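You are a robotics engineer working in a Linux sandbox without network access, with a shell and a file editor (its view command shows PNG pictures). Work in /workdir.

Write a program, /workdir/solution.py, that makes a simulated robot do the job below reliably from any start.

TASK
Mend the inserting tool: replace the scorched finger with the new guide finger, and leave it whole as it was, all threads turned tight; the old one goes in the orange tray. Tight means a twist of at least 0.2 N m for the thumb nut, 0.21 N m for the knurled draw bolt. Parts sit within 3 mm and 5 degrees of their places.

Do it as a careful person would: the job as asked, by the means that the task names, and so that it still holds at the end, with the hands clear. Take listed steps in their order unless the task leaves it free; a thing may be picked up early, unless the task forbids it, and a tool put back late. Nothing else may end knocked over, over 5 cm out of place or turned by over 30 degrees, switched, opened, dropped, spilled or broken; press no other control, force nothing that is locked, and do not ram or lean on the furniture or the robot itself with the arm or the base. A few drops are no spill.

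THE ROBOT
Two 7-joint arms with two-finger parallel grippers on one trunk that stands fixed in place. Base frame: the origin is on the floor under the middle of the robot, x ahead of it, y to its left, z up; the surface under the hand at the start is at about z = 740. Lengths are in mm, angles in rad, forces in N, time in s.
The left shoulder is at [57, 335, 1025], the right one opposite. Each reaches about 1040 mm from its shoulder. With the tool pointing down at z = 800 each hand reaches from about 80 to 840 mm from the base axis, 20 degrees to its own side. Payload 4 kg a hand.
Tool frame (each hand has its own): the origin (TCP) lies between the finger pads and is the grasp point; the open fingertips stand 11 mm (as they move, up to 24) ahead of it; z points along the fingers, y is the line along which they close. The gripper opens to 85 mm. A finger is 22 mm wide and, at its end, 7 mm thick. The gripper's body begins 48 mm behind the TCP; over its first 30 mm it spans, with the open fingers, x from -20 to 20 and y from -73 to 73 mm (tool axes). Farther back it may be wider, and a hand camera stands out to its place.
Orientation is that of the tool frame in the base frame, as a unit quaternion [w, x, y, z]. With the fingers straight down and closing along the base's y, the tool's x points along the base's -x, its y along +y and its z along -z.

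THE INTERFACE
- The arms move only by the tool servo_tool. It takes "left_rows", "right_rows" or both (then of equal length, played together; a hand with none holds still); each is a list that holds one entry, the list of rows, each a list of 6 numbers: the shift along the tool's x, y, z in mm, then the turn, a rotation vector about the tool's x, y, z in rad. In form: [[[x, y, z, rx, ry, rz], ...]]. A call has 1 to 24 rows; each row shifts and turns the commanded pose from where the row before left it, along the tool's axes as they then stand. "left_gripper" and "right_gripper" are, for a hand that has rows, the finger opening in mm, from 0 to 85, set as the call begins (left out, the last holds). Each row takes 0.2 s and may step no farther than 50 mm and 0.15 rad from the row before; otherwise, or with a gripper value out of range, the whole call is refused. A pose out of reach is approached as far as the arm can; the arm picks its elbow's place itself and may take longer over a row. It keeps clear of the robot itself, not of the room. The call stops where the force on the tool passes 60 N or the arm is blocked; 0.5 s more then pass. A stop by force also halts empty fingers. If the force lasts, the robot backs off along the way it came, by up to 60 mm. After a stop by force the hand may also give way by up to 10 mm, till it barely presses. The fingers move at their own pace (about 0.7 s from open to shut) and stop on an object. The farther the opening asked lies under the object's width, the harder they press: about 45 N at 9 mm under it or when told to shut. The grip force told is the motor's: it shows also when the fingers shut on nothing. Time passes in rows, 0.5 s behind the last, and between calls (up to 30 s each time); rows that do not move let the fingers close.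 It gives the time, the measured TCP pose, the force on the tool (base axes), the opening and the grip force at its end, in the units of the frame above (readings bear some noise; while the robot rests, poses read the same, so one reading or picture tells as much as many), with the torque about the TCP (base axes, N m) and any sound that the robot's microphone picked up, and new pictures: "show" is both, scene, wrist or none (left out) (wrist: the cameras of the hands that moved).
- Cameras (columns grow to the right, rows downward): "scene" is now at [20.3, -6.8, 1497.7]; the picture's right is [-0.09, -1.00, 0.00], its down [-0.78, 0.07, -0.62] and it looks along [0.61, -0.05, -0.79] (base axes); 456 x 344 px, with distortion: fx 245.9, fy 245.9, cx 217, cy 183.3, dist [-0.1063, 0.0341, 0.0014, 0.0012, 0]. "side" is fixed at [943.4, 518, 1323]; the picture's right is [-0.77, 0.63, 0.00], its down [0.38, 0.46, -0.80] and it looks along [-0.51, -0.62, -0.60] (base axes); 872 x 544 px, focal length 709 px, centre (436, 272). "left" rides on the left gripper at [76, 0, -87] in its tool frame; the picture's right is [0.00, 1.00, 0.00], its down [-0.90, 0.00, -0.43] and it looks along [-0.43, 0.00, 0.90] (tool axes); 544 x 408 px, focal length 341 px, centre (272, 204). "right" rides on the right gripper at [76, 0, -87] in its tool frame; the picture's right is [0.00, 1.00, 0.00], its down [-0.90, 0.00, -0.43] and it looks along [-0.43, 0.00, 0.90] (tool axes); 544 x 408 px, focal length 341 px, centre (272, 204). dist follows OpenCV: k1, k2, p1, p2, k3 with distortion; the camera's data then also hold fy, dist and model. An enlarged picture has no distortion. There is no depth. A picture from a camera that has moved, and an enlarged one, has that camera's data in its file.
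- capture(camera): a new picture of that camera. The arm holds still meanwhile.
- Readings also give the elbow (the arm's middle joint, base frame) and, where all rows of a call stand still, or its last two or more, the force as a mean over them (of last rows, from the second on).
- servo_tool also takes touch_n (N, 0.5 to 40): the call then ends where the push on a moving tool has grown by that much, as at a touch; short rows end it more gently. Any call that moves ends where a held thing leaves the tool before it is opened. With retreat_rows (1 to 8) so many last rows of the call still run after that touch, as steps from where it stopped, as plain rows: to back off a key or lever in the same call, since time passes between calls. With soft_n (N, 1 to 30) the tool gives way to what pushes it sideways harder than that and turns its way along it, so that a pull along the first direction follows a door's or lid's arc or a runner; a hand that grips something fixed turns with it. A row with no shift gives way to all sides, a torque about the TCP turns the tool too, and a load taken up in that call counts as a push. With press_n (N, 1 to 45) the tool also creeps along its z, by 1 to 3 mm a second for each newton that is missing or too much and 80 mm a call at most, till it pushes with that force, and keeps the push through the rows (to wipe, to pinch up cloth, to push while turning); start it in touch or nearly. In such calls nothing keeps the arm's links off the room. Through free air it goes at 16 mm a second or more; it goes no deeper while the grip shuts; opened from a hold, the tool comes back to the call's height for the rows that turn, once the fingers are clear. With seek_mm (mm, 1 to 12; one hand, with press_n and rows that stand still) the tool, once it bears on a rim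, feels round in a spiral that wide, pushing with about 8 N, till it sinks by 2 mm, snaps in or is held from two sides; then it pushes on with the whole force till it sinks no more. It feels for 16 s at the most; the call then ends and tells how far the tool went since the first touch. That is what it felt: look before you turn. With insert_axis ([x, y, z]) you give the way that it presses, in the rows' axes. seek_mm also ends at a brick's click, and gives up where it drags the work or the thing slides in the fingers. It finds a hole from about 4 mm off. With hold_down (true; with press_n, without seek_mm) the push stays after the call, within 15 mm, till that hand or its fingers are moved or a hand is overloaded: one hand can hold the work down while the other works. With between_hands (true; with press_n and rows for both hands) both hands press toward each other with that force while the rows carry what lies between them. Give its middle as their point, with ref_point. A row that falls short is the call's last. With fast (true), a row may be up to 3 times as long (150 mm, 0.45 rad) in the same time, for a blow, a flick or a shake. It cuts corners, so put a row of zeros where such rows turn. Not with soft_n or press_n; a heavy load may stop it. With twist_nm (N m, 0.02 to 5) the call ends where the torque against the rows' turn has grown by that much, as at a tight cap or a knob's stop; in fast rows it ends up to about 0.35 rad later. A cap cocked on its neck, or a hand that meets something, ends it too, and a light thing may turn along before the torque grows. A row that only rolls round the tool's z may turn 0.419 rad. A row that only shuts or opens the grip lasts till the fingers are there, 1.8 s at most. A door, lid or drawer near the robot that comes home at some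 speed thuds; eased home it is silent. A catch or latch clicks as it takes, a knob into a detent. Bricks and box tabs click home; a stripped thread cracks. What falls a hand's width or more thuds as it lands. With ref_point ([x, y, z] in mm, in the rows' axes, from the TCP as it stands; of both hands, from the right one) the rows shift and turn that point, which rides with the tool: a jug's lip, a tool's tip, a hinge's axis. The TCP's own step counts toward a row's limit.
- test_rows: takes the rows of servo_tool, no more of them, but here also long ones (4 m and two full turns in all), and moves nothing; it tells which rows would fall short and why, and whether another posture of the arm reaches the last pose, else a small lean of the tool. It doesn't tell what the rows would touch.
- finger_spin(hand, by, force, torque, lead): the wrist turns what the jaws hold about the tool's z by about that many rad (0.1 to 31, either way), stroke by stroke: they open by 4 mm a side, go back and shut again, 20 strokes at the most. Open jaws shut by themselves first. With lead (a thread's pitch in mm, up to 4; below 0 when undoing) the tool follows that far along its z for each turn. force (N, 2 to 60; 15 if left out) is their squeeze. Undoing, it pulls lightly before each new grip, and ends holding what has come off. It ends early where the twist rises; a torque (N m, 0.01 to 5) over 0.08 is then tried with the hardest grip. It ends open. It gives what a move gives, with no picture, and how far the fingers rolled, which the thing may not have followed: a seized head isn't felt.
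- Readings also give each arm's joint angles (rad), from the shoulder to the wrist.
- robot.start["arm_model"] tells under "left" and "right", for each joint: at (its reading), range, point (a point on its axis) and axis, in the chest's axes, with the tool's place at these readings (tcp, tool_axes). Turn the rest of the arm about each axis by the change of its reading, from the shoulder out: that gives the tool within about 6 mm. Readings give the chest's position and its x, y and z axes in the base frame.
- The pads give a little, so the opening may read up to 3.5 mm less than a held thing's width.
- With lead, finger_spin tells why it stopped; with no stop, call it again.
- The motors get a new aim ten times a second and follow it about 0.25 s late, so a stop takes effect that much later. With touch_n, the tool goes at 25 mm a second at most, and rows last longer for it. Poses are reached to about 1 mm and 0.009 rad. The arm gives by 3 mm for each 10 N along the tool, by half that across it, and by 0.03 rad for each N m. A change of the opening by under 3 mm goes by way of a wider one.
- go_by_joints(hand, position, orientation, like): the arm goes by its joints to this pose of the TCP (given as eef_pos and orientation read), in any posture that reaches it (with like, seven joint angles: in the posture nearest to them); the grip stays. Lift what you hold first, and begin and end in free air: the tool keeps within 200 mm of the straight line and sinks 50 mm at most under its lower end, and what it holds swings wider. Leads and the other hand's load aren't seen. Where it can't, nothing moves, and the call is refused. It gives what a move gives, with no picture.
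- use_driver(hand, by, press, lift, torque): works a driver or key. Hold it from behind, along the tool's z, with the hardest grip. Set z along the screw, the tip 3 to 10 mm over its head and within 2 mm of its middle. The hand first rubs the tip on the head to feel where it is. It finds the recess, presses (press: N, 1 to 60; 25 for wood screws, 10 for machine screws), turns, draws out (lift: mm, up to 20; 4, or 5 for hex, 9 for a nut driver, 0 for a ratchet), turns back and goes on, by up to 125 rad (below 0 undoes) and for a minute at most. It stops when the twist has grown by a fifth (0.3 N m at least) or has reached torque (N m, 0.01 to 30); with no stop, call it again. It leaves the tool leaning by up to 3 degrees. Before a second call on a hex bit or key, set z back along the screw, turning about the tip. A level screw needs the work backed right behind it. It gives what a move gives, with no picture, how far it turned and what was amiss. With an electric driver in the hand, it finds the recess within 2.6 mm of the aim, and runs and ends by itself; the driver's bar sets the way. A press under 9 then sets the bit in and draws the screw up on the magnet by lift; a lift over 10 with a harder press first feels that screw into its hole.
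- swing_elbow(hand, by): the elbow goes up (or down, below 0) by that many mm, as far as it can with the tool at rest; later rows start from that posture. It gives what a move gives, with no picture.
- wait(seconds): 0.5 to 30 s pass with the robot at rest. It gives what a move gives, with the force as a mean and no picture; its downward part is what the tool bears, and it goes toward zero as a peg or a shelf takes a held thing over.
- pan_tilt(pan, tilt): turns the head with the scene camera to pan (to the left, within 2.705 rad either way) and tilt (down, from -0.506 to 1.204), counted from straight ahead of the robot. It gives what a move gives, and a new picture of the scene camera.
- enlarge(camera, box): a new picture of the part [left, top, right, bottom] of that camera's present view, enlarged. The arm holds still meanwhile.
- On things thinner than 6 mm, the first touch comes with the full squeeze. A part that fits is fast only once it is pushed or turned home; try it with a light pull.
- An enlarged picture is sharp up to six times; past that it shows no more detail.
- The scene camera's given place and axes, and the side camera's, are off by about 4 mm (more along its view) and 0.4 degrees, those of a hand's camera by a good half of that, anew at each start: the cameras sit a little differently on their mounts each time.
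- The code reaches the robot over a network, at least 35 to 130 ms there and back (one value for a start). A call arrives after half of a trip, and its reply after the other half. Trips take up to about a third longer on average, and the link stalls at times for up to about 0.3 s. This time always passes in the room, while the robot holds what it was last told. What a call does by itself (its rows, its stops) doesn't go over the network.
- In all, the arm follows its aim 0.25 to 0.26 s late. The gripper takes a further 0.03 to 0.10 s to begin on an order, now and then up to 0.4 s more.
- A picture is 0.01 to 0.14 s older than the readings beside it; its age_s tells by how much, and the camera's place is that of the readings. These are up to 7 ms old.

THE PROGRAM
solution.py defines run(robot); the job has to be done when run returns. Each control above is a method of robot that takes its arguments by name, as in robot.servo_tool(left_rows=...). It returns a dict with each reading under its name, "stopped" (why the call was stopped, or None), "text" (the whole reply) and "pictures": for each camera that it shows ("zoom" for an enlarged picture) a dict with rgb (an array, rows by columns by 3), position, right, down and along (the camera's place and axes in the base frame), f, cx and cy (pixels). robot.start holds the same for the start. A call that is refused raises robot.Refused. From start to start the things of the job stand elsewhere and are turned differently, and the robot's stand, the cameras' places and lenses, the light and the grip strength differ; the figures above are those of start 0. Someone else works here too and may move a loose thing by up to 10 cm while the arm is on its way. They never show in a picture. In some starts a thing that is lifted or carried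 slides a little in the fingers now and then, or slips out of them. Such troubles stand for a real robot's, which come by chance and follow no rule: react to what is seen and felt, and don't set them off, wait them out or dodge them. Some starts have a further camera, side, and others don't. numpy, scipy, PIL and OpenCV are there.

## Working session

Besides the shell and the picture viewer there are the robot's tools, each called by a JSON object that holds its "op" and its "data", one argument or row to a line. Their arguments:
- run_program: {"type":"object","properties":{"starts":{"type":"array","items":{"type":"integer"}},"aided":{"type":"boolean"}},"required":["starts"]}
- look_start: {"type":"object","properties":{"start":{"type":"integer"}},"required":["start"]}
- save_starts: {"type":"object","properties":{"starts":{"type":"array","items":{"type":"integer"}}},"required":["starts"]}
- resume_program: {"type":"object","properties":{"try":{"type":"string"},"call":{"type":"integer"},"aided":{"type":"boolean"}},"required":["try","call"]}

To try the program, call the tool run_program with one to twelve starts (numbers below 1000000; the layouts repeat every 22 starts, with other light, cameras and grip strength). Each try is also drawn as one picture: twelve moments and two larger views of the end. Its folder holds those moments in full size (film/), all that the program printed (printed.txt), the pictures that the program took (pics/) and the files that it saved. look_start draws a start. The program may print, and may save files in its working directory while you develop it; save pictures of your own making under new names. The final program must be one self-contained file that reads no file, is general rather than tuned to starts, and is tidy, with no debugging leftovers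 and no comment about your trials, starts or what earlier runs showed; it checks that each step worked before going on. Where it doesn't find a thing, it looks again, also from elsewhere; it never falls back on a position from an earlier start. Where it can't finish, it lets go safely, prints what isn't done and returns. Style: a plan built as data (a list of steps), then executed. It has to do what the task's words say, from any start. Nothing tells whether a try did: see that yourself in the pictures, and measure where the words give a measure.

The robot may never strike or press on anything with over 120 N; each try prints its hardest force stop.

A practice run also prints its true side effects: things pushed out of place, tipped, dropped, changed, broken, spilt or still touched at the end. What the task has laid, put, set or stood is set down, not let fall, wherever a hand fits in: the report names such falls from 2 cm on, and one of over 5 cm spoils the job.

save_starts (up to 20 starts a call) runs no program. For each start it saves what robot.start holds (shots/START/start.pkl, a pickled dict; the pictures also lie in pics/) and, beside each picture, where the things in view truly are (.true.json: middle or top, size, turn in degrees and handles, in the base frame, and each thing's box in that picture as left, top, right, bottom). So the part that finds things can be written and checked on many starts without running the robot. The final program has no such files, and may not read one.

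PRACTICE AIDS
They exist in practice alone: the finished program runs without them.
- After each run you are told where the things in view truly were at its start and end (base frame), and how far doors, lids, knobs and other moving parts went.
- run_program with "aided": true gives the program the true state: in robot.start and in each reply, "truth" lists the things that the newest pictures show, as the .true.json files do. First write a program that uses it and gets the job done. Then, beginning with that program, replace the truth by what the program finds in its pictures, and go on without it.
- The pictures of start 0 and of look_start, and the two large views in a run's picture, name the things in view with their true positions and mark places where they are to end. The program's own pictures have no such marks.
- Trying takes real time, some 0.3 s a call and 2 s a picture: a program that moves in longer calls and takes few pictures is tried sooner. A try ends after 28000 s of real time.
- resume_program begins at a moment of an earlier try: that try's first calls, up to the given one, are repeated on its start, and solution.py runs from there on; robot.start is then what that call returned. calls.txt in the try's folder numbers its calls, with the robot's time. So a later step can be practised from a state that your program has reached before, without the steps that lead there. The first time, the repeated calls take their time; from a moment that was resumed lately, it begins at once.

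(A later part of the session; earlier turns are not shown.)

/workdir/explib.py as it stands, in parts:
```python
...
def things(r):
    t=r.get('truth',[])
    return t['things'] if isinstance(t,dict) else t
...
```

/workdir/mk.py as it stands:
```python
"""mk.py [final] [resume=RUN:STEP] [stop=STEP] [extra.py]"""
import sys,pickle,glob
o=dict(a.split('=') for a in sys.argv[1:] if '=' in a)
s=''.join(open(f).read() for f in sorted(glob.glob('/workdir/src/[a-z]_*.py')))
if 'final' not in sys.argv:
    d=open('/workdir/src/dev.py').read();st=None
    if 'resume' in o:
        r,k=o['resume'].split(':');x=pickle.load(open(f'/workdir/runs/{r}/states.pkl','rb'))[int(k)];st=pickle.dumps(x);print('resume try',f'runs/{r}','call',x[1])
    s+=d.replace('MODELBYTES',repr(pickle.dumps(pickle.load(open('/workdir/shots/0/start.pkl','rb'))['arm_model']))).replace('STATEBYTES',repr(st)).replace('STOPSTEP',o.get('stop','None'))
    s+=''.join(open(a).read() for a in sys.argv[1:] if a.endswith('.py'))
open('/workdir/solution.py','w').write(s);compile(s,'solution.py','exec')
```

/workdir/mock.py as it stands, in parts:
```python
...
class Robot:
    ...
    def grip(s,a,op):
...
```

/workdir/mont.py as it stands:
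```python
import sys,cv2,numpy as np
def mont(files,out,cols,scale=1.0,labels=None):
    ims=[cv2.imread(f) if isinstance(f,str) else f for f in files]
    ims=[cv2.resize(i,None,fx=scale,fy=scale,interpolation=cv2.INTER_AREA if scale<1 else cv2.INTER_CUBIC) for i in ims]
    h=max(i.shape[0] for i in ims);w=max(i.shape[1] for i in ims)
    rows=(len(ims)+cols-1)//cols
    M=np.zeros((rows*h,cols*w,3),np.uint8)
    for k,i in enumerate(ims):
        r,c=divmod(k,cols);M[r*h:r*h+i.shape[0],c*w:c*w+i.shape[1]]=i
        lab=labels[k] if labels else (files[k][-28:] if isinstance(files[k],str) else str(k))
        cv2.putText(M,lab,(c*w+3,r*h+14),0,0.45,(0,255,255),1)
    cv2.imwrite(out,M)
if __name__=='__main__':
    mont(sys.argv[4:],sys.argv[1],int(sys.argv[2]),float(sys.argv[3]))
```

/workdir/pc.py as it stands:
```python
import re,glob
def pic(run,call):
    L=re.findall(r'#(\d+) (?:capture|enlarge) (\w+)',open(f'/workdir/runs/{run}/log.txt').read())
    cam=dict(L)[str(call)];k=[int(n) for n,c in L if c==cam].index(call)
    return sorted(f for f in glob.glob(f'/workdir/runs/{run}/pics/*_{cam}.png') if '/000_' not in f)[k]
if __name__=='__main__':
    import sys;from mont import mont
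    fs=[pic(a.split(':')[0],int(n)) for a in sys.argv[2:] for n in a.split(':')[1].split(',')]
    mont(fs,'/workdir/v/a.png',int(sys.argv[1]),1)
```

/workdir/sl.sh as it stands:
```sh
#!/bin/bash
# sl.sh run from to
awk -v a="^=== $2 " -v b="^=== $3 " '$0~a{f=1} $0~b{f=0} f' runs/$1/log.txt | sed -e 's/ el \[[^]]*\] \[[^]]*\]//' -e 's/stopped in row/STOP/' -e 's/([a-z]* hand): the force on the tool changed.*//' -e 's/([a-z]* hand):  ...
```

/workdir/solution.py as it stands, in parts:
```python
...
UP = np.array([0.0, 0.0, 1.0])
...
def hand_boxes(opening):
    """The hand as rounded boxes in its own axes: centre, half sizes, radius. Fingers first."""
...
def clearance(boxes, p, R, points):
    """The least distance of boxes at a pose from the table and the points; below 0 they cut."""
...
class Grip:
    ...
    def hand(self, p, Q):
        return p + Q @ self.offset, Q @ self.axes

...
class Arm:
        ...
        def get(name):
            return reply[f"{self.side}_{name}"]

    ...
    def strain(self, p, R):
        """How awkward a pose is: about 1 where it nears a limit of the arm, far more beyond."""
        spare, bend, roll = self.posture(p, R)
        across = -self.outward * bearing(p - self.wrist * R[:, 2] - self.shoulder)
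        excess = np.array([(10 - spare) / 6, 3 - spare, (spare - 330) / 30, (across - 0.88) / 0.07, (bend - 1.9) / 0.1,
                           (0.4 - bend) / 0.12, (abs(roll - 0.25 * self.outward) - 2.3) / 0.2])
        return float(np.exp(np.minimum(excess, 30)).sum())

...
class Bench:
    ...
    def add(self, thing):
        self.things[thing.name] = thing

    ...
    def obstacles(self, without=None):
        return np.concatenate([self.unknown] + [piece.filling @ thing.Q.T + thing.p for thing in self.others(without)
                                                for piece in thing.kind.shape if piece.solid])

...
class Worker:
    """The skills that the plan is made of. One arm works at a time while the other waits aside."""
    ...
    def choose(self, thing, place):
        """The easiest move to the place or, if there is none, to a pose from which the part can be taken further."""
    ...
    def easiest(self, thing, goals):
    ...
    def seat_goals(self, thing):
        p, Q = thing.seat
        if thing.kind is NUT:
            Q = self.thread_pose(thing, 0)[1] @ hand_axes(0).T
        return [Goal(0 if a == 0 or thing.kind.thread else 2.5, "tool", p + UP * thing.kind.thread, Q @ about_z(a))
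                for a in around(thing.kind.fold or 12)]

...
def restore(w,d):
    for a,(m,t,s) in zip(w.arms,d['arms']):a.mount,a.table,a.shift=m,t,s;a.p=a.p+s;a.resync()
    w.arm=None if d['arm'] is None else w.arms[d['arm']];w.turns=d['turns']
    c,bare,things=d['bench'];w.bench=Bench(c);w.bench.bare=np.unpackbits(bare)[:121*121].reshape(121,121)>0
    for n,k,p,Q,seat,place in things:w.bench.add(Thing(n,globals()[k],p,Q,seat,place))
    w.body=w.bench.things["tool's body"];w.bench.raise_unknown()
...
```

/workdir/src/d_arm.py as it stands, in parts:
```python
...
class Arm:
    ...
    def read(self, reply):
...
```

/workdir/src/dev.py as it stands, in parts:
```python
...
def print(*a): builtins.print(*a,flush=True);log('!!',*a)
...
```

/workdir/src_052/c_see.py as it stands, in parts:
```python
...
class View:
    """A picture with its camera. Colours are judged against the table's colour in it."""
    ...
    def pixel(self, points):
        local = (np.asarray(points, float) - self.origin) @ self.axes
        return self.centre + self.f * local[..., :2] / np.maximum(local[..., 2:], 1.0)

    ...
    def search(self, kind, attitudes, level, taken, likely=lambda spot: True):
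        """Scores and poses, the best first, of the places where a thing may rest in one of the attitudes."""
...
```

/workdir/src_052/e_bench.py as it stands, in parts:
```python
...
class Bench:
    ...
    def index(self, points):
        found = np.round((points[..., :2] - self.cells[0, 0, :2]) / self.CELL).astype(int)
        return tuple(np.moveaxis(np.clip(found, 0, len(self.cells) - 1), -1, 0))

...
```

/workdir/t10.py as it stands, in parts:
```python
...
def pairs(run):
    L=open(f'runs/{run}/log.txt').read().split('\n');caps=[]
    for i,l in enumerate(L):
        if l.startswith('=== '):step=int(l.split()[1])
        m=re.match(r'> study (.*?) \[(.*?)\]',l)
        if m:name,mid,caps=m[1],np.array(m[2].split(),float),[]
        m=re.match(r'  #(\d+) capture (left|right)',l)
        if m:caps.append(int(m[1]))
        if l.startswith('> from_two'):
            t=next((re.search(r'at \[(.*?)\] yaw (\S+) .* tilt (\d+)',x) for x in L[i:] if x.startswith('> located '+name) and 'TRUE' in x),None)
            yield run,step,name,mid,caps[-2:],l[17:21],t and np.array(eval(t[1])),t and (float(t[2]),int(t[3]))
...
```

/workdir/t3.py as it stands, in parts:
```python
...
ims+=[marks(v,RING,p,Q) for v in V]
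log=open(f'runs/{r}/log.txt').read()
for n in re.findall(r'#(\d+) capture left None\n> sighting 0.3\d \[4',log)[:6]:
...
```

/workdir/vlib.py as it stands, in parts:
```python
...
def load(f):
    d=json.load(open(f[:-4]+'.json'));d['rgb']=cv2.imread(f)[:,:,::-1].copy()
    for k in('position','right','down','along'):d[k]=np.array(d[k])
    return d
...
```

```bash
cd /workdir && ./sl.sh 060_start115 15 16 165 | grep -v "rows=2:" | head -70
```

```text
=== 15 bring ['clamp ring', 'tool'] call 262 t=0
> choose clamp ring hand->tool left exact True gripyaw 180 tilt 0 off [-0.7  0.  22.5] to [710.5  66.3 778.5] yaw 45 tilt 0 posture [30.3  1.4  1.9] [28.7  1.4  1.9]
  #263 capture left None
> load clamp ring TRUE-belief [ 0.6  1.4 -2.7] at [708.0, 69.0, 795.0] yaw -132.0 (belief 45) tilt 8 (belief 0)
> has_slid True TRUE-belief [-0.6  1.  -0.7] at [708.0, 69.0, 795.0] yaw -132.0 (belief 48) tilt 8 (belief 8) 0.9s
slid True
  #264 [625.2] l rows=5 touch=20: [708.3  68.4 817.2] lean [-5.2 -5.9] y-138 F [ 3.1 -5.6 -9.7] T 0.31 op 59.0 46 j7 2.0
  #265 [627.4] l rows=11 touch=12: [708.1  69.8 818.7] lean [-6.6 -5.6] y-138 F [ 3.4 -1.8 -4.6] T -0.11 op 58.8 46 j7 2.0 STOP 8 
  #266 [629.2] l rows=1 gripp=74.0: [708.6  69.8 818.3] lean [-6.8 -5.9] y-138 F [ 0.4 -0.3 -0.6] T -0.01 op 73.8 0 j7 2.0
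  #267 [630.4] l rows=3: [706.6  68.  854.2] lean [-5.5 -5.9] y-138 F [ 0.   0.4 -2. ] T 0.01 op 73.8 0 j7 2.0
> released clamp ring TRUE-belief [-1.5  1.7 10.5] at [709.0, 68.0, 795.0] yaw -133.0 (belief 45) tilt 8 (belief 0)
!! the clamp ring is stuck short of its seat; trying again
> choose clamp ring tool->tool left exact True gripyaw 0 tilt 0 off [ 0.   0.  22.3] to [710.5  66.3 778.5] yaw 45 tilt 0 posture [28.4  1.4 -1.3] [28.4  1.4 -1.3] 0
> choose clamp ring tool->tool left exact True gripyaw 0 tilt 0 off [ 0.   0.  22.3] to [710.5  66.3 778.5] yaw 45 tilt 0 posture [28.4  1.4 -1.3] [28.4  1.4 -1.3] 0
  #268 capture side None
> take clamp ring tool TRUE-belief [-1.5  1.7 10.5] at [709.0, 68.0, 795.0] yaw -133.0 (belief 45) tilt 8 (belief 0)
  #269 [636.1] l rows=24 gripp=74.0: [709.6  67.  834.8] lean [-0.   0.1] y46 F [0.4 1.3 0. ] T -0.03 op 73.8 0 j7 -1.1
  #270 [636.9] l rows=1 gripp=74.0: [709.8  65.8 835.9] lean [-0.   0.1] y45 F [-0.6  0.2  0. ] T 0.04 op 73.8 0 j7 -1.1
  #272 [640.1] l rows=8 touch=5: [710.6  66.1 800.6] lean [-0.   0.1] y45 F [0.3 0.6 0.6] T 0.01 op 73.8 0 j7 -1.1
  #273 [641.8] l rows=1 gripp=0.0: [710.4  66.8 799.6] lean [ 0.  -0.1] y45 F [-0.1  0.1  0.1] T -0.05 op 59.3 46 j7 -1.1
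  #274 [645.2] l rows=14 touch=8: [711.7  66.7 870.2] lean [0.1 0. ] y45 F [ 0.   0.1 -1.8] T 0.0 op 59.3 47 j7 -1.1
> taken clamp ring TRUE-belief [0.5 0.5 3.9] at [712.0, 67.0, 859.0] yaw -135.0 (belief 45) tilt 5 (belief 0)
> choose clamp ring hand->table left exact False gripyaw 0 tilt 0 off [ 0.3 -0.  21.1] to [453.8  55.3 740.5] yaw -135 tilt 0 posture [16.2  1.6 -1.3] [253.2   0.7  
  #275 [646.8] l rows=1: [711.8  66.5 872.5] lean [0.1 0. ] y45 F [-0.4  0.2 -2.1] T 0.0 op 59.3 46 j7 -1.1
  #276 [652.2] l rows=24: [452.8  56.3 872.2] lean [ 0.2 -0.1] y-134 F [-0.2 -0.3 -1.9] T 0.02 op 59.3 46 j7 1.4
  #277 [653.9] l rows=5: [453.8  56.1 796.7] lean [ 0.  -0.1] y-135 F [ 0.  -0.2 -1.9] T 0.0 op 59.3 47 j7 1.3
  #278 capture left None
> load clamp ring TRUE-belief [-0.  -0.3  4.4] at [454.0, 56.0, 786.0] yaw 45.0 (belief -135) tilt 5 (belief 0)
> lower TRUE-belief [-0.  -0.3  4.4] at [454.0, 56.0, 786.0] yaw 45.0 (belief -135) tilt 5 (belief 0)
  #279 [656.0] l rows=7 touch=3: [453.6  56.1 766.1] lean [0. 0.] y-135 F [-1.  -0.2 -0.3] T 0.0 op 59.3 46 j7 1.3
  #280 [657.8] l rows=11 touch=3: [453.9  55.3 759.4] lean [0.1 0. ] y-135 F [0.6 0.1 0.3] T 0.02 op 59.3 47 j7 1.3 STOP 6 
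> height -2.2
  #281 [658.8] l rows=1 gripp=74.0: [453.9  55.4 759.4] lean [0.1 0. ] y-135 F [-0.   0.3  0.1] T 0.02 op 74.8 0 j7 1.3
  #282 [660.0] l rows=3: [453.8  55.3 795.7] lean [ 0.1 -0.1] y-135 F [ 0.2  0.  -1. ] T 0.01 op 74.8 0 j7 1.3
> released clamp ring TRUE-belief [-1.1 -0.5 -0.5] at [453.0, 55.0, 746.0] yaw 44.0 (belief -135) tilt 0 (belief 0)
> choose clamp ring table->tool left exact True gripyaw 0 tilt 0 off [ 0.   0.  22.3] to [710.5  66.3 778.5] yaw 45 tilt 0 posture [252.9   0.7   1.3] [28.4  1.4 -1.
  #283 [661.8] l rows=5 gripp=85.0: [451.9  48.2 945.2] lean [ 0.1 -0.1] y-120 F [ 0.4 -0.3  0.1] T 0.0 op 85.0 0 j7 1.2
  #284 capture left None
> sighting 0.46 [452.9  54.5 740.5] tilt 0 (match 0.71)
> located clamp ring table [452.9  54.5 740.5] TRUE-belief [ 0.1  0.5 -0.5] at [453.0, 55.0, 746.0] yaw 44.0 (belief -136) tilt 0 (belief 0) 1s
> choose clamp ring table->tool left exact True gripyaw 0 tilt 0 off [ 0.   0.  22.3] to [710.5  66.3 778.5] yaw 45 tilt 0 posture [253.3   0.7   1.3] [28.4  1.4 -1.
  #285 capture side None
> take clamp ring table TRUE-belief [ 0.1  0.5 -0.5] at [453.0, 55.0, 746.0] yaw 44.0 (belief -136) tilt 0 (belief 0)
  #286 [663.7] l rows=5 gripp=74.0: [453.6  53.1 798.4] lean [0. 0.] y-136 F [-0.2 -0.8  0.4] T 0.01 op 74.4 0 j7 1.3
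  #289 [667.7] l rows=7 touch=5: [451.4  57.2 762.9] lean [0. 0.] y-136 F [-0.1  0.7 -1.5] T 0.0 op 74.4 0 j7 1.3
  #291 [670.4] l rows=1 gripp=0.0: [452.5  54.9 762.9] lean [ 0.  -0.1] y-136 F [0.2 0.1 0. ] T -0.04 op 58.9 47 j7 1.3
  #292 [671.6] l rows=3 touch=8: [451.6  55.1 778. ] lean [ 0.  -0.1] y-136 F [-1.1 -0.9 -1.5] T 0.01 op 58.9 46 j7 1.3
> taken clamp ring TRUE-belief [ 0.4  0.9 -2.6] at [452.0, 56.0, 759.0] yaw 49.0 (belief -136) tilt 0 (belief 0)
> choose clamp ring hand->tool left exact True gripyaw 0 tilt 0 off [-0.  -0.  22.4] to [710.5  66.3 778.5] yaw 45 tilt 0 posture [253.5   0.7   1.3] [28.2  1.4 -1.3
  #293 [674.0] l rows=4: [451.   53.2 852.5] lean [ 0.  -0.1] y-136 F [ 0.1 -0.6 -0.9] T -0.03 op 58.9 46 j7 1.4
  #294 [679.4] l rows=24: [710.6  65.8 879.6] lean [-0.2  0.2] y45 F [ 0.2  0.4 -1.4] T -0.03 op 58.9 46 j7 -1.1
  #295 [680.2] l rows=1: [710.5  65.6 880.8] lean [-0.1  0.1] y45 F [ 0.  -0.1 -0.8] T -0.01 op 58.9 46 j7 -1.1
  #296 [681.6] l rows=4 touch=5: [710.1  65.8 867.9] lean [-0.1  0.1] y45 F [ 1.  -0.4 -0.9] T 0.02 op 58.9 46 j7 -1.1
  #297 capture left None
> load clamp ring TRUE-belief [-0.1 -0.8 -2.5] at [710.0, 65.0, 849.0] yaw -130.0 (belief 45) tilt 0 (belief 0)
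> has_slid True TRUE-belief [ 0.3  0.6 -0.1] at [710.0, 65.0, 849.0] yaw -130.0 (belief 50) tilt 0 (belief 0) 0.8s
!! the clamp ring has slid in the hand; setting it straight
  #298 [683.5] l rows=5 touch=20: [710.8  65.5 876. ] lean [0.3 0.5] y41 F [ 0.4  0.2 -1.4] T -0.04 op 58.9 46 j7 -1.1
  #299 [684.3] l rows=1 touch=12: [710.7  65.5 875.8] lean [0.3 0.5] y41 F [-0.2  0.2 -1.4] T 0.01 op 58.9 46 j7 -1.1
> choose clamp ring hand->tool left exact True gripyaw 0 tilt 0 off [ 1.2  0.7 24.8] to [710.5  66.3 778.5] yaw 45 tilt 0 posture [15.5  1.6 -1.2] [28.7  1.4 -1.2] 0
  #301 [686.7] l rows=4 touch=5: [710.4  66.5 871.3] lean [0.2 0.5] y40 F [ 0.7  0.7 -1.7] T 0.01 op 58.9 45 j7 -1.1
  #304 capture left None
> load clamp ring TRUE-belief [-0.4  1.3 -1. ] at [710.0, 67.0, 853.0] yaw -135.0 (belief 45) tilt 1 (belief 0)
> has_slid False TRUE-belief [-0.4  1.3 -1. ] at [710.0, 67.0, 853.0] yaw -135.0 (belief 45) tilt 1 (belief 0) 0.6s
> lower TRUE-belief [-0.4  1.3 -1. ] at [710.0, 67.0, 853.0] yaw -135.0 (belief 45) tilt 1 (belief 0)
  #305 [692.5] l rows=15 touch=4: [711.1  67.1 807.8] lean [0.2 0.1] y40 F [-0.4 -0.1 -1.4] T -0.01 op 58.9 46 j7 -1.0
  #306 [694.4] l rows=7 touch=4: [711.4  67.4 802.7] lean [0.2 0.1] y40 F [0.1 0.7 0.6] T -0.01 op 58.9 46 j7 -1.0 STOP 7 
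> height -0.5
  #307 [695.4] l rows=1 gripp=74.0: [711.3  67.4 802.6] lean [0.2 0.1] y40 F [-0.2  0.2 -0.2] T 0.0 op 74.8 0 j7 -1.0
  #308 [696.6] l rows=3: [709.6  68.8 838.1] lean [0.3 0.1] y40 F [-0.1 -0.5 -0.1] T -0.02 op 74.8 0 j7 -1.0
```

```bash
cd /workdir && cat mockall.sh; grep -h "choose new finger hand->tool" mockout/* | cut -c1-190 | head -3; ls mockout | head -3; for f in runs/03[56]_*/log.txt runs/053*/log.txt; do a=$(grep -m1 "choose scorched finger tool" $f | head -1 >/dev/null; grep "> take scorched finger tool" $f | head -1 | sed 's/.*yaw \([^ ]*\) .*/\1/'); b=$(grep "> released new finger" $f | tail -1 | sed 's/.*yaw \([^ ]*\) .*/\1/'); echo -n "$(echo $f | cut -d/ -f2 | cut -c10-):$a/$b  "; done
```

```text
#!/bin/bash
seq 0 21 | OMP_NUM_THREADS=1 xargs -P2 -I{} sh -c "python3 mock.py {} $* > mockout/{}.txt 2>&1"
for i in $(seq 0 21); do echo "$i: $(tail -4 mockout/$i.txt | cut -c1-150 | tr '\n' '|')"; done
0
0.txt
1
72:150.0/150.0  73:150.0/150.0  74:150.0/150.0  75:105.0/104.0  76:105.0/105.0  77:105.0/105.0  78:105.0/105.0  79:150.0/150.0  80:105.0/105.0  81:150.0/150.0  82:105.0/105.0  83:150.0/150.0  84:105.0/105.0  85:150.0/150.0  86:150.0/-30.0  87:60.0/60.0  88:150.0/150.0  89:150.0/150.0  90:150.0/150.0  91:150.0/150.0  104:105.0/105.0  108:150.0/-30.0  114:106.0/105.0  115:105.0/105.0  grep: mockout/0: Is a directory
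grep: mockout/1: Is a directory
grep: mockout/10: Is a directory
grep: mockout/11: Is a directory
grep: mockout/12: Is a directory
grep: mockout/13: Is a directory
grep: mockout/14: Is a directory
grep: mockout/15: Is a directory
grep: mockout/16: Is a directory
grep: mockout/17: Is a directory
grep: mockout/18: Is a directory
grep: mockout/19: Is a directory
grep: mockout/2: Is a directory
grep: mockout/20: Is a directory
grep: mockout/21: Is a directory
grep: mockout/3: Is a directory
grep: mockout/4: Is a directory
grep: mockout/5: Is a directory
grep: mockout/6: Is a directory
grep: mockout/7: Is a directory
grep: mockout/8: Is a directory
grep: mockout/9: Is a directory
```

```bash
cd /workdir && grep -h "choose new finger" runs/053_start108/log.txt | cut -c1-230; cat mock.py | head -70; ls mockout/0; cat mockout/20.txt | tail -5; ls runs/003*/pics runs/004*/pics | head -40 | tr '\n' ' '
```

```text
> choose new finger holder->tool right exact True gripyaw 90 tilt 12 off [-0.  -3.  76.2] to [686.7 110.6 757.5] yaw -30 tilt 0 posture [53.9  1.1  0.5] [20.7  1.3 -0.4] 0.2s gaps 20.0 0.4
> choose new finger holder->tool right exact True gripyaw 90 tilt 12 off [-0.  -3.  76.2] to [686.7 110.6 757.5] yaw -30 tilt 0 posture [53.9  1.1  0.5] [20.7  1.3 -0.4] 0.0s gaps 20.0 0.4
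> choose new finger hand->tool right exact True gripyaw 90 tilt 12 off [ 0.1 -3.4 75.5] to [686.7 110.6 757.5] yaw -30 tilt 0 posture [40.9  1.3  0.5] [20.9  1.3 -0.4] 0.0s gaps 20.0 -0.1
"""crude kinematic mock: python3 mock.py LAYOUT [event=NAME:NTH:how] ; runs solution.py (dev build) in mockout/"""
import sys,os,pickle,json,glob,numpy as np,cv2,importlib.util
L=int(sys.argv[1]);opt=dict(a.split('=') for a in sys.argv[2:]);out=f'/workdir/mockout/{L}'+opt.get('tag','');os.makedirs(out,exist_ok=True);os.chdir(out)
for f in glob.glob('*.png'):os.remove(f)
sp=importlib.util.spec_from_file_location('sol','/workdir/solution.py');S=importlib.util.module_from_spec(sp);sys.modules['sol']=S;sp.loader.exec_module(S)
from sol import *
from builtins import print
st=pickle.load(open(f'/workdir/shots/{L}/start.pkl','rb'));st.pop('truth',None)
TT=[t for f in glob.glob(f'/workdir/shots/{L}/pics/*.true.json') for t in json.load(open(f))['things'] if 'centre' in t]
def T(n):return next((t for t in TT if n in t['name']),None)
r=T('clamp ring') or T('guide cap');C=at(r['centre'],740);Q0=about_z(np.radians(r['yaw']));t=T('tray')
COL=dict(red=(.7,.1,.12),amber=(.72,.5,.15),brass=(.75,.58,.2),bronze=(.6,.35,.12),orange=(.75,.33,.12),cream=(.7,.66,.5),rust=(.35,.16,.1),black=(.2,.2,.2),steel=(.75,.72,.72))
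class O:
    pieces=Thing.pieces
    def __init__(s,name,kind,p,Q,seat=None):s.name,s.kind,s.p,s.Q,s.seat,s.left=name,kind,np.array(p,float),Q,seat,0 if kind.thread else None;s.lifts=0
obj=[O('body',BODY,C,Q0),O('holder',HOLDER,C+Q0@[210,60,0],Q0),O('tray',TRAY,at(t['centre'],740),about_z(np.radians(t['yaw'])))];tray=obj[2]
for n,(k,p,a) in ASSEMBLY.items():obj.append(O(n,SCORCHED if n=='finger 4' else k,C+Q0@p,Q0@about_z(a),(C+Q0@p,Q0@about_z(a))))
obj.append(O('new finger',FINGER,obj[1].p+4*UP,Q0,obj[7].seat))
def support(o,p,Q):
    """z of origin at which o rests"""
    low=(o.kind.points@Q[2]).min();mid=p+Q@o.kind.middle
    if Q[2,2]>0.98:
        if o.seat is not None:
            d=norm(flat(p-o.seat[0]))
            if d<1.5:return o.seat[0][2]+o.kind.thread
            if d<12:return o.seat[0][2]+max(o.kind.thread+2,15*(not o.kind.thread)+70*(o.kind is BOLT))
        if o.kind in(FINGER,SCORCHED) and norm(flat(p-obj[1].p))<2:return 744
    q=tray.Q.T@(mid-tray.p)
    return 740-low+(4 if abs(q[0])<63 and abs(q[1])<53 else 13.6 if norm(flat(mid-C))<85 else 0)
def settle(o):
    if o.left is not None and o.left<o.kind.thread*6.28:return
    if o.kind in(FINGER,SCORCHED) and o.Q[2,2]<0.9:o.Q=turn(swing(o.Q[:,2],unit(flat(o.Q[:,2]))))@o.Q
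    o.p=at(o.p,support(o,o.p,o.Q))
    if o.seat is not None and norm(flat(o.p-o.seat[0]))<1.5:o.p=at(o.seat[0],o.p[2])
class A:pass
BARE=None
for f in sorted(glob.glob('/workdir/runs/0[2-9]*_start*/states.pkl')):
    if int(f.split('start')[1].split('/')[0])%22==L:
        d=pickle.load(open(f,'rb')).get(2)
        if d:BC,b,th=d[2]['bench'];BARE=np.unpackbits(b)[:121*121].reshape(121,121)>0;bb=Bench(BC);[bb.add(Thing(n,getattr(S,k),p,Q)) for n,k,p,Q,_,_ in th];BARE|=ndimage.binary_dilation(bb.covered(),iterations=2)
class Robot:
    class Refused(Exception):pass
    def __init__(s):
        s.start=st;s.t=0;s.a={};s.n=0;s.rng=np.random.default_rng(1);s.scene=st['pictures']['scene']
        for h in('left','right'):
            a=A();m=Arm(s,h);a.m,a.p,a.R,a.op,a.o,a.T,a.roll=m,m.p,m.R,85.,None,0,m.roll;s.a[h]=a
    def reply(s,stopped=None):
        r=dict(time_s=round(s.t,1),stopped=stopped,text=stopped or '')
        for h,a in s.a.items():
            x,y,z,w=Rotation.from_matrix(a.R).as_quat()
            r.update({f'{h}_eef_pos':a.p.tolist(),f'{h}_orientation':[w,x,y,z],f'{h}_force':[0.,0.,0.],f'{h}_wrist_torque':[0,0,a.T],f'{h}_opening':a.op,f'{h}_grasp_force':0,f'{h}_joint angles':[0]*6+[a.roll*a.m.roll_sign],f'{h}_elbow':[0,0,0]})
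        return r
    def grip(s,a,op):
        if a.o and op>a.op:o=a.o;a.o=None;a.T=0;settle(o)
        if op<a.op and not a.o:
            c=[]
            for o in obj[3:]:
                q=(np.concatenate([np.r_[x.filling,(x.points+x.points.mean(0)*[0,0,1])/[1,1,2]] for x in o.kind.shape if x.solid])@o.Q.T+o.p-a.p)@a.R
                q=q[(abs(q[:,0])<11)&(q[:,2]<pad_reach(30))&(q[:,2]>-14)&(abs(q[:,1])<a.op/2+.5)]
                if len(q) and np.ptp(q[:,1])>max(op,2):c.append((np.ptp(q[:,1]),(q[:,1].max()+q[:,1].min())/2,o))
            if c:
                w,m,o=max(c,key=lambda c:c[0]);a.op=round(w,1);a.o=o;a.rel=(a.R.T@(o.p-a.p)-[0,m,0],a.R.T@o.Q);a.from_=o.p.copy();return
        if not a.o:a.op=op
    def event(s,a):
        o=a.o
        for e in opt.get('event','').split(','):
            if e and o:
                n,k,d,tilt=e.split(':')
                if n in o.name and getattr(o,'carries',0)+1==int(k) and norm(o.p-a.from_)>float(d) and not getattr(o,'done'+k,0):
                    setattr(o,'done'+k,1);a.o=None;a.op=0;mid=o.p+o.Q@o.kind.middle
loads.pkl
log.txt
states.pkl
the scorched finger has slid by 14 mm in the fingers
the scorched finger is nowhere to be seen; it was let go in the tray
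done 848.8 490 {'draw bolt': 32, 'first nut': 41, 'second nut': 41}
layout 20 OK
runs/003_start0/pics: 000_left.json 000_left.png 000_right.json 000_right.png 000_scene.json 000_scene.png 000_side.json 000_side.png 001_zoom.json 001_zoom.png 002_zoom.json 002_zoom.png 003_zoom.json 003_zoom.png 004_zoom.json 004_zoom.png 005_scene.json 005_scene.png 006_zoom.json 006_zoom.png  runs/004_start0/pics: 000_left.json 000_left.png 000_right.json 000_right.png 000_scene.json 000_scene.png 000_side.json 000_side.png 001_left.json 001_left.png 002_zoom.json 002_zoom.png 003_zoom.json 003_zoom.png 004_zoom.json 004_zoom.png 005_zoom.json 
```

```bash
cd /workdir && python3 - <<'E'
import glob,cv2
from mont import mont
fs=sorted(glob.glob('runs/00[3-9]_start0/pics/*_zoom.png'))
print(len(fs))
ims=[cv2.resize(cv2.imread(f),(300,225)) for f in fs[:30]]
mont(ims,'v/a.png',6,1,labels=[f[5:8]+f[-13:-9] for f in fs[:30]])
E
```

```text
43
```

View /workdir/v/a.png

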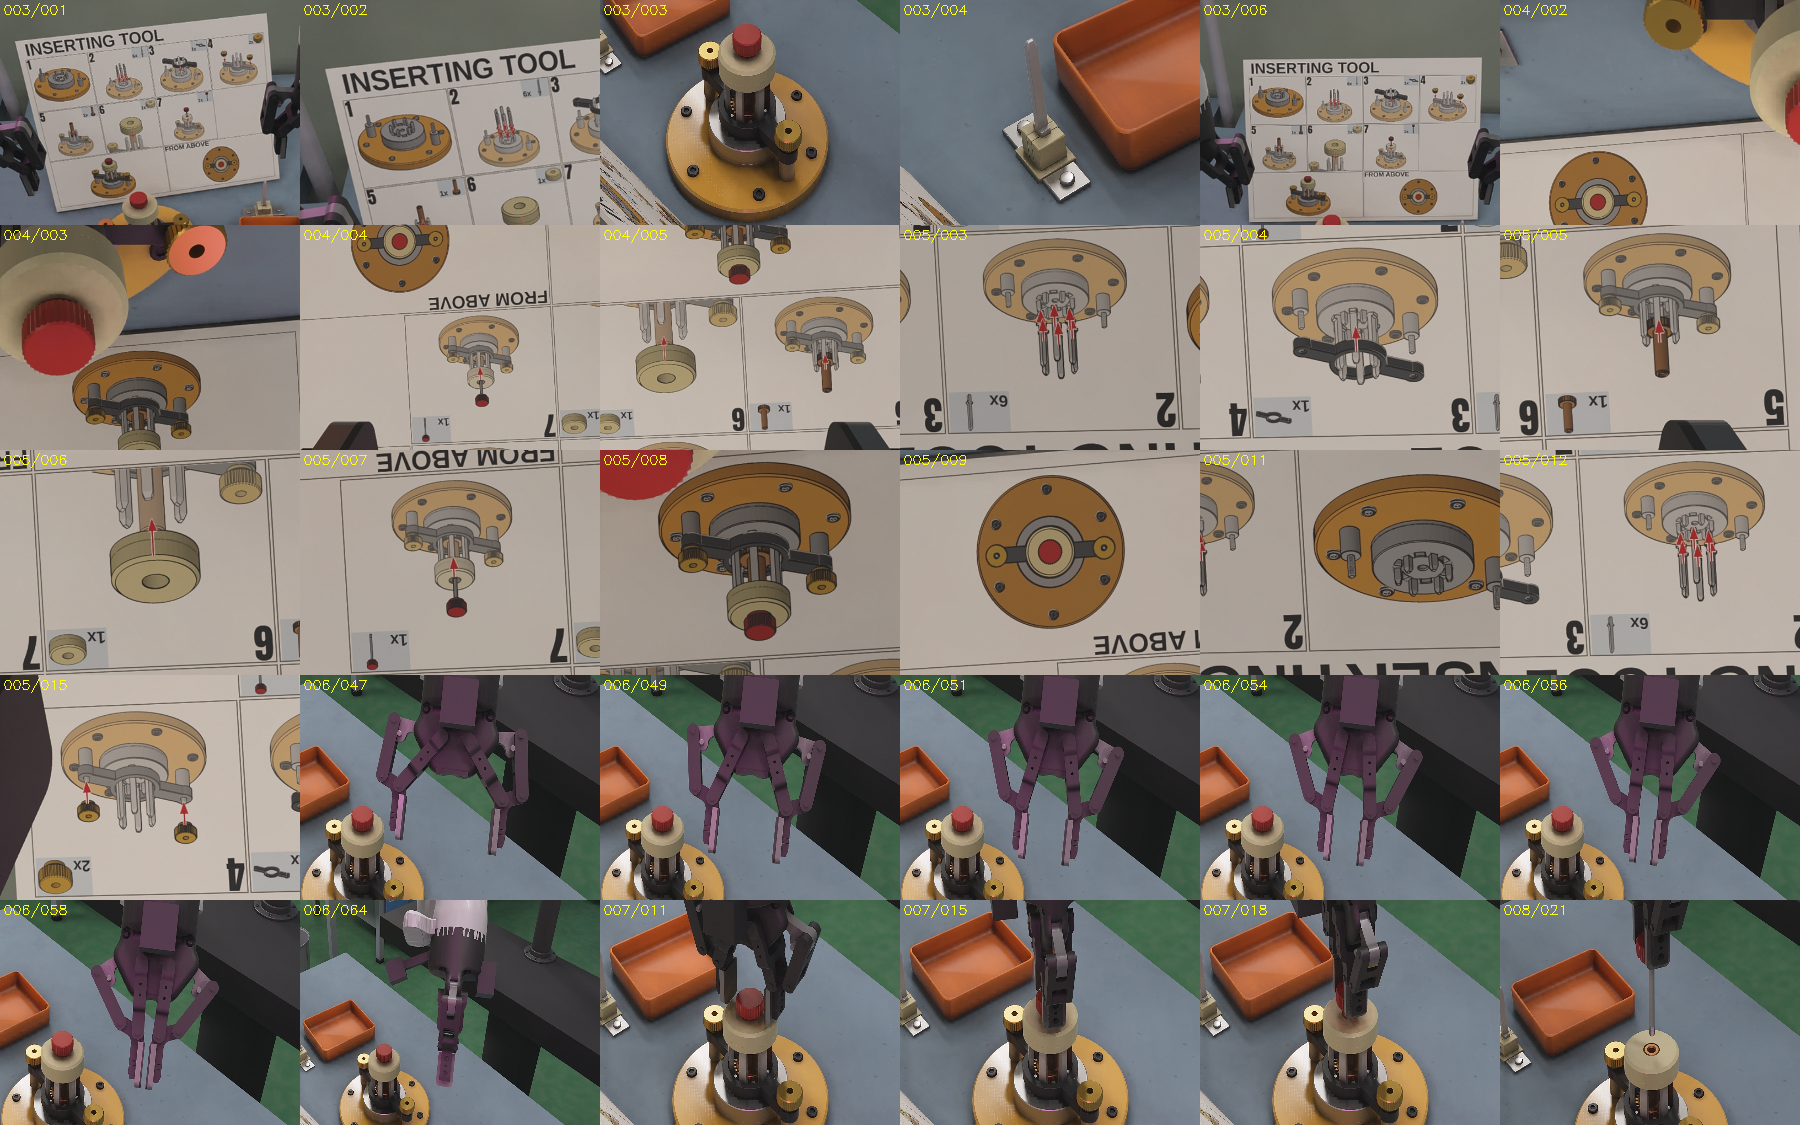

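```bash
cd /workdir && python3 mk.py && cat > t16.py <<'E'
import sys,pickle,glob,importlib.util,os,numpy as np
os.makedirs('/tmp/w',exist_ok=True);os.chdir('/tmp/w')
sp=importlib.util.spec_from_file_location('sol','/workdir/solution.py');S=importlib.util.module_from_spec(sp);sys.modules['sol']=S;sp.loader.exec_module(S)
from sol import *
from builtins import print
seen=set()
for f in sorted(glob.glob('/workdir/runs/0[2-9]*_start*/states.pkl'),reverse=True):
    L=int(f.split('start')[1].split('/')[0])%22
    d=pickle.load(open(f,'rb')).get(14)
    if L in seen or not d or not any(t[0]=='new finger' and t[5]=='holder' and t[4] is not None for t in d[2]['bench'][2]):continue
    seen.add(L)
    class R:start=pickle.load(open(f'/workdir/shots/{L}/start.pkl','rb'))
    w=Worker(R)
    try:restore(w,d[2])
    except Exception as e:print(L,e);continue
    th=w.bench.things['new finger'];out=[]
    for g in w.seat_goals(th):
        m=w.easiest(th,[replace(g,cost=0)])
        if not m:out.append('none');continue
        hp,Rr=m.grip.hand(m.goal.p,m.goal.Q);sp_,Ss=m.grip.hand(th.p,th.Q);ob=w.bench.obstacles(th)
        out.append(f"{m.arm.side[0]} y{np.degrees(m.grip.yaw):.0f} t{np.degrees(np.arccos(-m.grip.axes[2,2])):.0f} strain {m.arm.strain(sp_,Ss):.1f} {m.arm.strain(sp_+70*UP,Ss):.1f} {m.arm.strain(hp,Rr):.1f} {m.arm.strain(hp+70*UP,Rr):.1f} gap {clearance(hand_boxes(m.grip.opening),hp,Rr,ob):.1f}")
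    m=w.choose(th,'tool')
    print(L,'flip' if m.goal.Q[:,0]@th.seat[1][:,0]<0 else 'same',m.goal.place,out)
E
python3 t16.py
```

```text
5 same tool ['l y180 t8 strain 0.5 1.6 0.0 0.0 gap 1.8', 'l y90 t12 strain 0.1 0.1 0.0 0.0 gap 0.4']
4 same tool ['l y180 t8 strain 0.5 1.9 0.0 0.0 gap 1.8', 'l y90 t6 strain 0.1 0.1 0.0 0.0 gap 1.5']
20 flip tool ['none', 'r y90 t12 strain 0.0 0.0 0.2 1.8 gap 0.4']
16 same tool ['l y180 t0 strain 0.4 1.9 0.0 0.1 gap 1.8', 'l y90 t6 strain 0.1 0.1 0.0 0.0 gap 1.5']
1 same tool ['l y90 t12 strain 0.3 0.4 0.0 0.0 gap 0.4', 'l y0 t16 strain 0.0 0.0 0.4 0.1 gap 1.4']
0 same tool ['l y90 t12 strain 0.1 0.2 0.0 0.0 gap 0.4', 'l y0 t16 strain 0.0 0.2 0.3 0.1 gap 1.4']
3 same tool ['l y180 t0 strain 0.4 0.2 0.0 0.0 gap 1.8', 'l y0 t0 strain 0.1 0.1 0.0 0.0 gap 1.8']
2 same tool ['l y90 t0 strain 0.1 0.1 0.6 0.8 gap 2.4', 'l y90 t0 strain 0.1 0.1 0.0 0.0 gap 2.4']
21 same tool ['r y-90 t0 strain 0.7 0.3 0.0 0.0 gap 2.4', 'r y90 t0 strain 0.9 0.4 0.0 0.0 gap 2.4']
19 same tool ['l y90 t12 strain 0.3 0.3 0.0 0.0 gap 0.4', 'l y0 t8 strain 0.2 1.3 0.1 0.0 gap 1.8']
18 same tool ['l y180 t8 strain 0.5 1.8 0.0 0.0 gap 1.8', 'l y90 t6 strain 0.1 0.1 0.0 0.0 gap 1.5']
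17 same tool ['l y90 t0 strain 0.1 0.1 0.5 0.2 gap 2.4', 'l y-90 t0 strain 0.2 0.3 0.5 0.2 gap 2.4']
15 same tool ['l y-90 t6 strain 0.3 0.3 0.6 0.3 gap 1.5', 'l y-90 t0 strain 0.3 0.3 0.5 0.2 gap 2.4']
14 same tool ['l y180 t8 strain 0.5 1.8 0.0 0.0 gap 1.8', 'l y90 t12 strain 0.1 0.1 0.0 0.0 gap 0.4']
13 same tool ['l y90 t0 strain 0.0 0.0 0.4 0.4 gap 2.4', 'l y90 t0 strain 0.0 0.0 0.0 0.0 gap 2.4']
12 same tool ['l y180 t0 strain 0.4 2.0 0.0 0.1 gap 1.8', 'l y90 t6 strain 0.1 0.1 0.0 0.0 gap 1.5']
11 same tool ['l y180 t8 strain 0.5 1.8 0.0 0.0 gap 1.8', 'l y90 t6 strain 0.1 0.1 0.0 0.0 gap 1.5']
10 same tool ['l y180 t0 strain 0.4 1.9 0.0 0.1 gap 1.8', 'l y90 t6 strain 0.1 0.1 0.0 0.0 gap 1.5']
9 same tool ['l y180 t8 strain 0.5 1.8 0.0 0.0 gap 1.8', 'l y90 t12 strain 0.1 0.1 0.0 0.0 gap 0.4']
8 same tool ['r y180 t0 strain 0.0 0.0 0.0 0.0 gap 1.8', 'r y180 t0 strain 0.0 0.0 0.0 0.0 gap 1.8']
7 same tool ['r y180 t0 strain 0.0 0.0 0.1 0.4 gap 1.8', 'r y90 t0 strain 0.0 0.0 0.1 0.6 gap 2.4']
6 same tool ['l y90 t0 strain 0.1 0.1 0.1 0.0 gap 2.4', 'l y-90 t0 strain 0.4 0.4 0.1 0.0 gap 2.4']
```

```bash
cd /workdir && python3 - <<'E'
import glob,cv2,re,pickle,numpy as np
from mont import mont
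from pc import pic
from vlib import *
ims=[cv2.resize(cv2.imread('runs/003_start0/pics/004_zoom.png'),(500,375))]
for r in ('053_start104','053_start114','036_start81','036_start84','036_start89','036_start90','036_start85'):
    log=open(f'runs/{r}/log.txt').read();seg=log[log.index('=== 13'):log.index('=== 14')]
    ns=[int(n) for n,c in re.findall(r'#(\d+) capture (left|right)',seg)]
    m=re.search(r'located scorched finger tray.* at \[([^]]*)\]',seg)
    if not m:continue
    v=View(load(pic(r,ns[-1])));px=v.pixel(np.array(m[1].split(','),float))
    im=cv2.imread(pic(r,ns[-1]));ims.append(cv2.resize(cv2.getRectSubPix(im,(150,112),tuple(map(float,px))),(500,375),interpolation=cv2.INTER_CUBIC))
mont(ims,'v/a.png',4,1)
E
```

```text
(no output)
```

View /workdir/v/a.png

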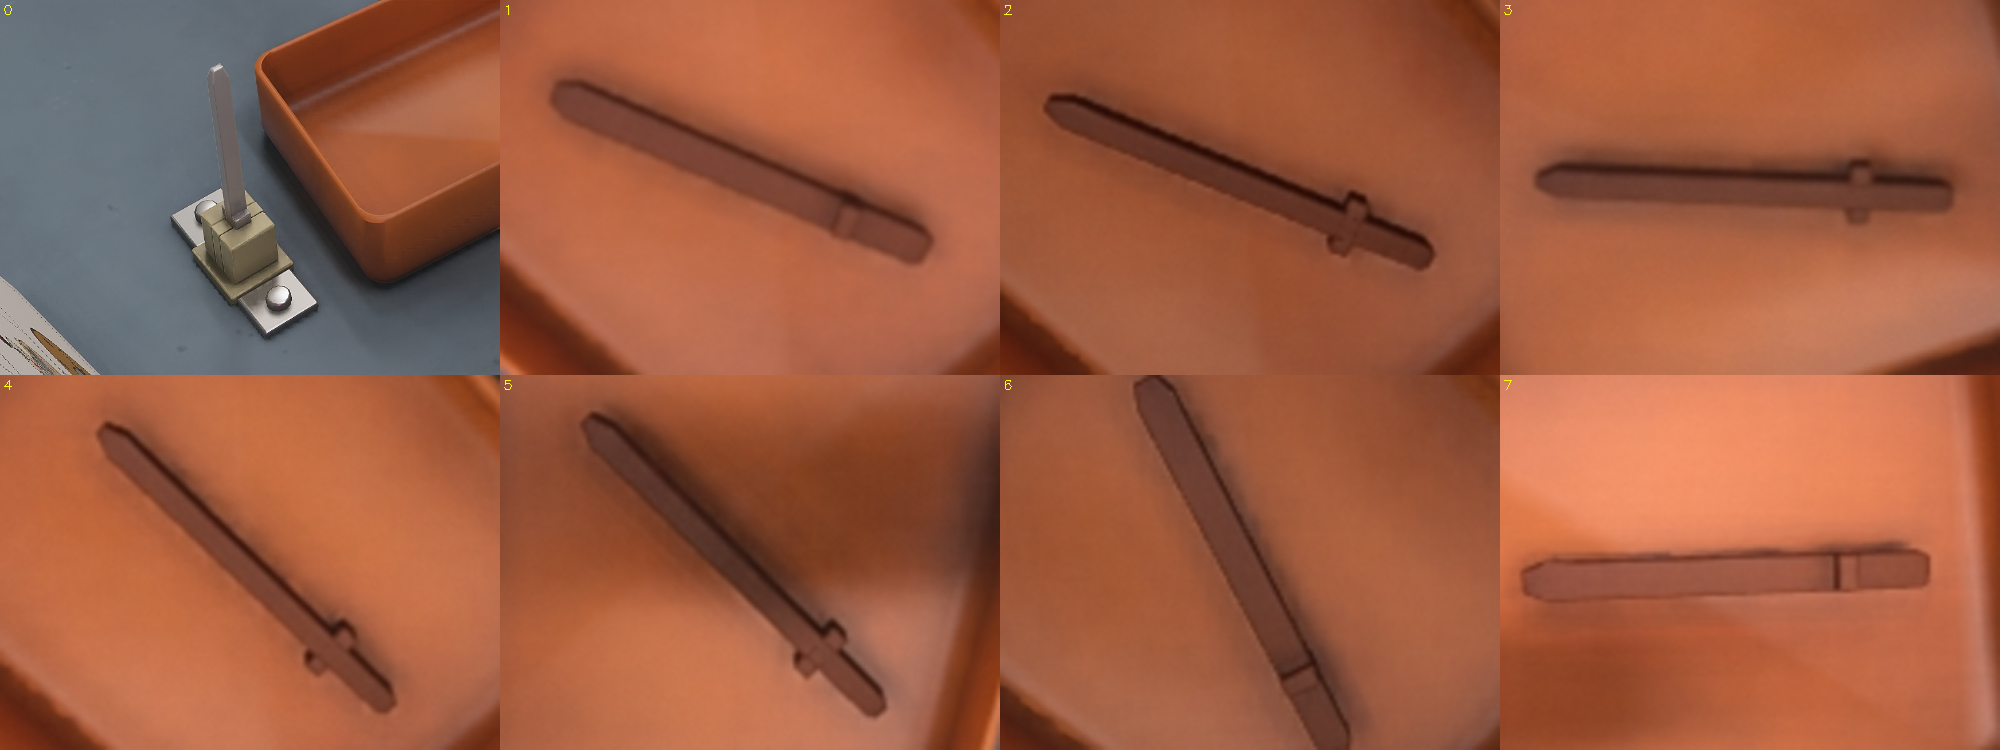

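```bash
cd /workdir && ls && wc -l src/*.py && cat mk.py
```

```text
bl.sh
bm.py
e1.py
e10.py
e11.py
e12.py
e13.py
e14.py
e15.py
e16.py
e17.py
e18.py
e19.py
e2.py
e20.py
e21.py
e3.py
e4.py
e5.py
e6.py
e7.py
e8.py
e9.py
ed.py
explib.py
g1.py
g2.py
g3.py
g4.py
g5.py
g6.py
h1.py
h2.py
h3.py
last.sh
ld.py
ld2.py
ld3.py
ld4.py
mk.py
mk.sh
mock.py
mockall.sh
mockout
mont.py
p1.py
pc.py
pics
runs
sc.py
sf.py
shots
sj.py
sl.sh
slides.py
sol_037.py
sol_050.py
sol_052.py
solution.py
src
src_029
src_032
src_034
src_037
src_050
src_052
src_old
start0
steps.py
summ.py
summ2.py
sv.py
sw.py
t1.py
t10.py
t11.py
t12.py
t13.py
t14.py
t15.py
t16.py
t2.py
t3.py
t4.py
t5.py
t6.py
t7.py
t8.py
t9.py
v
vlib.py
vw.py
  116 src/a_geom.py
  234 src/b_parts.py
  324 src/c_see.py
  177 src/d_arm.py
  114 src/dev.py
   99 src/e_bench.py
  776 src/f_job.py
   38 src/g_plan.py
 1878 total
"""mk.py [final] [resume=RUN:STEP] [stop=STEP] [extra.py]"""
import sys,pickle,glob
o=dict(a.split('=') for a in sys.argv[1:] if '=' in a)
s=''.join(open(f).read() for f in sorted(glob.glob('/workdir/src/[a-z]_*.py')))
if 'final' not in sys.argv:
    d=open('/workdir/src/dev.py').read();st=None
    if 'resume' in o:
        r,k=o['resume'].split(':');x=pickle.load(open(f'/workdir/runs/{r}/states.pkl','rb'))[int(k)];st=pickle.dumps(x);print('resume try',f'runs/{r}','call',x[1])
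    s+=d.replace('MODELBYTES',repr(pickle.dumps(pickle.load(open('/workdir/shots/0/start.pkl','rb'))['arm_model']))).replace('STATEBYTES',repr(st)).replace('STOPSTEP',o.get('stop','None'))
    s+=''.join(open(a).read() for a in sys.argv[1:] if a.endswith('.py'))
open('/workdir/solution.py','w').write(s);compile(s,'solution.py','exec')
```

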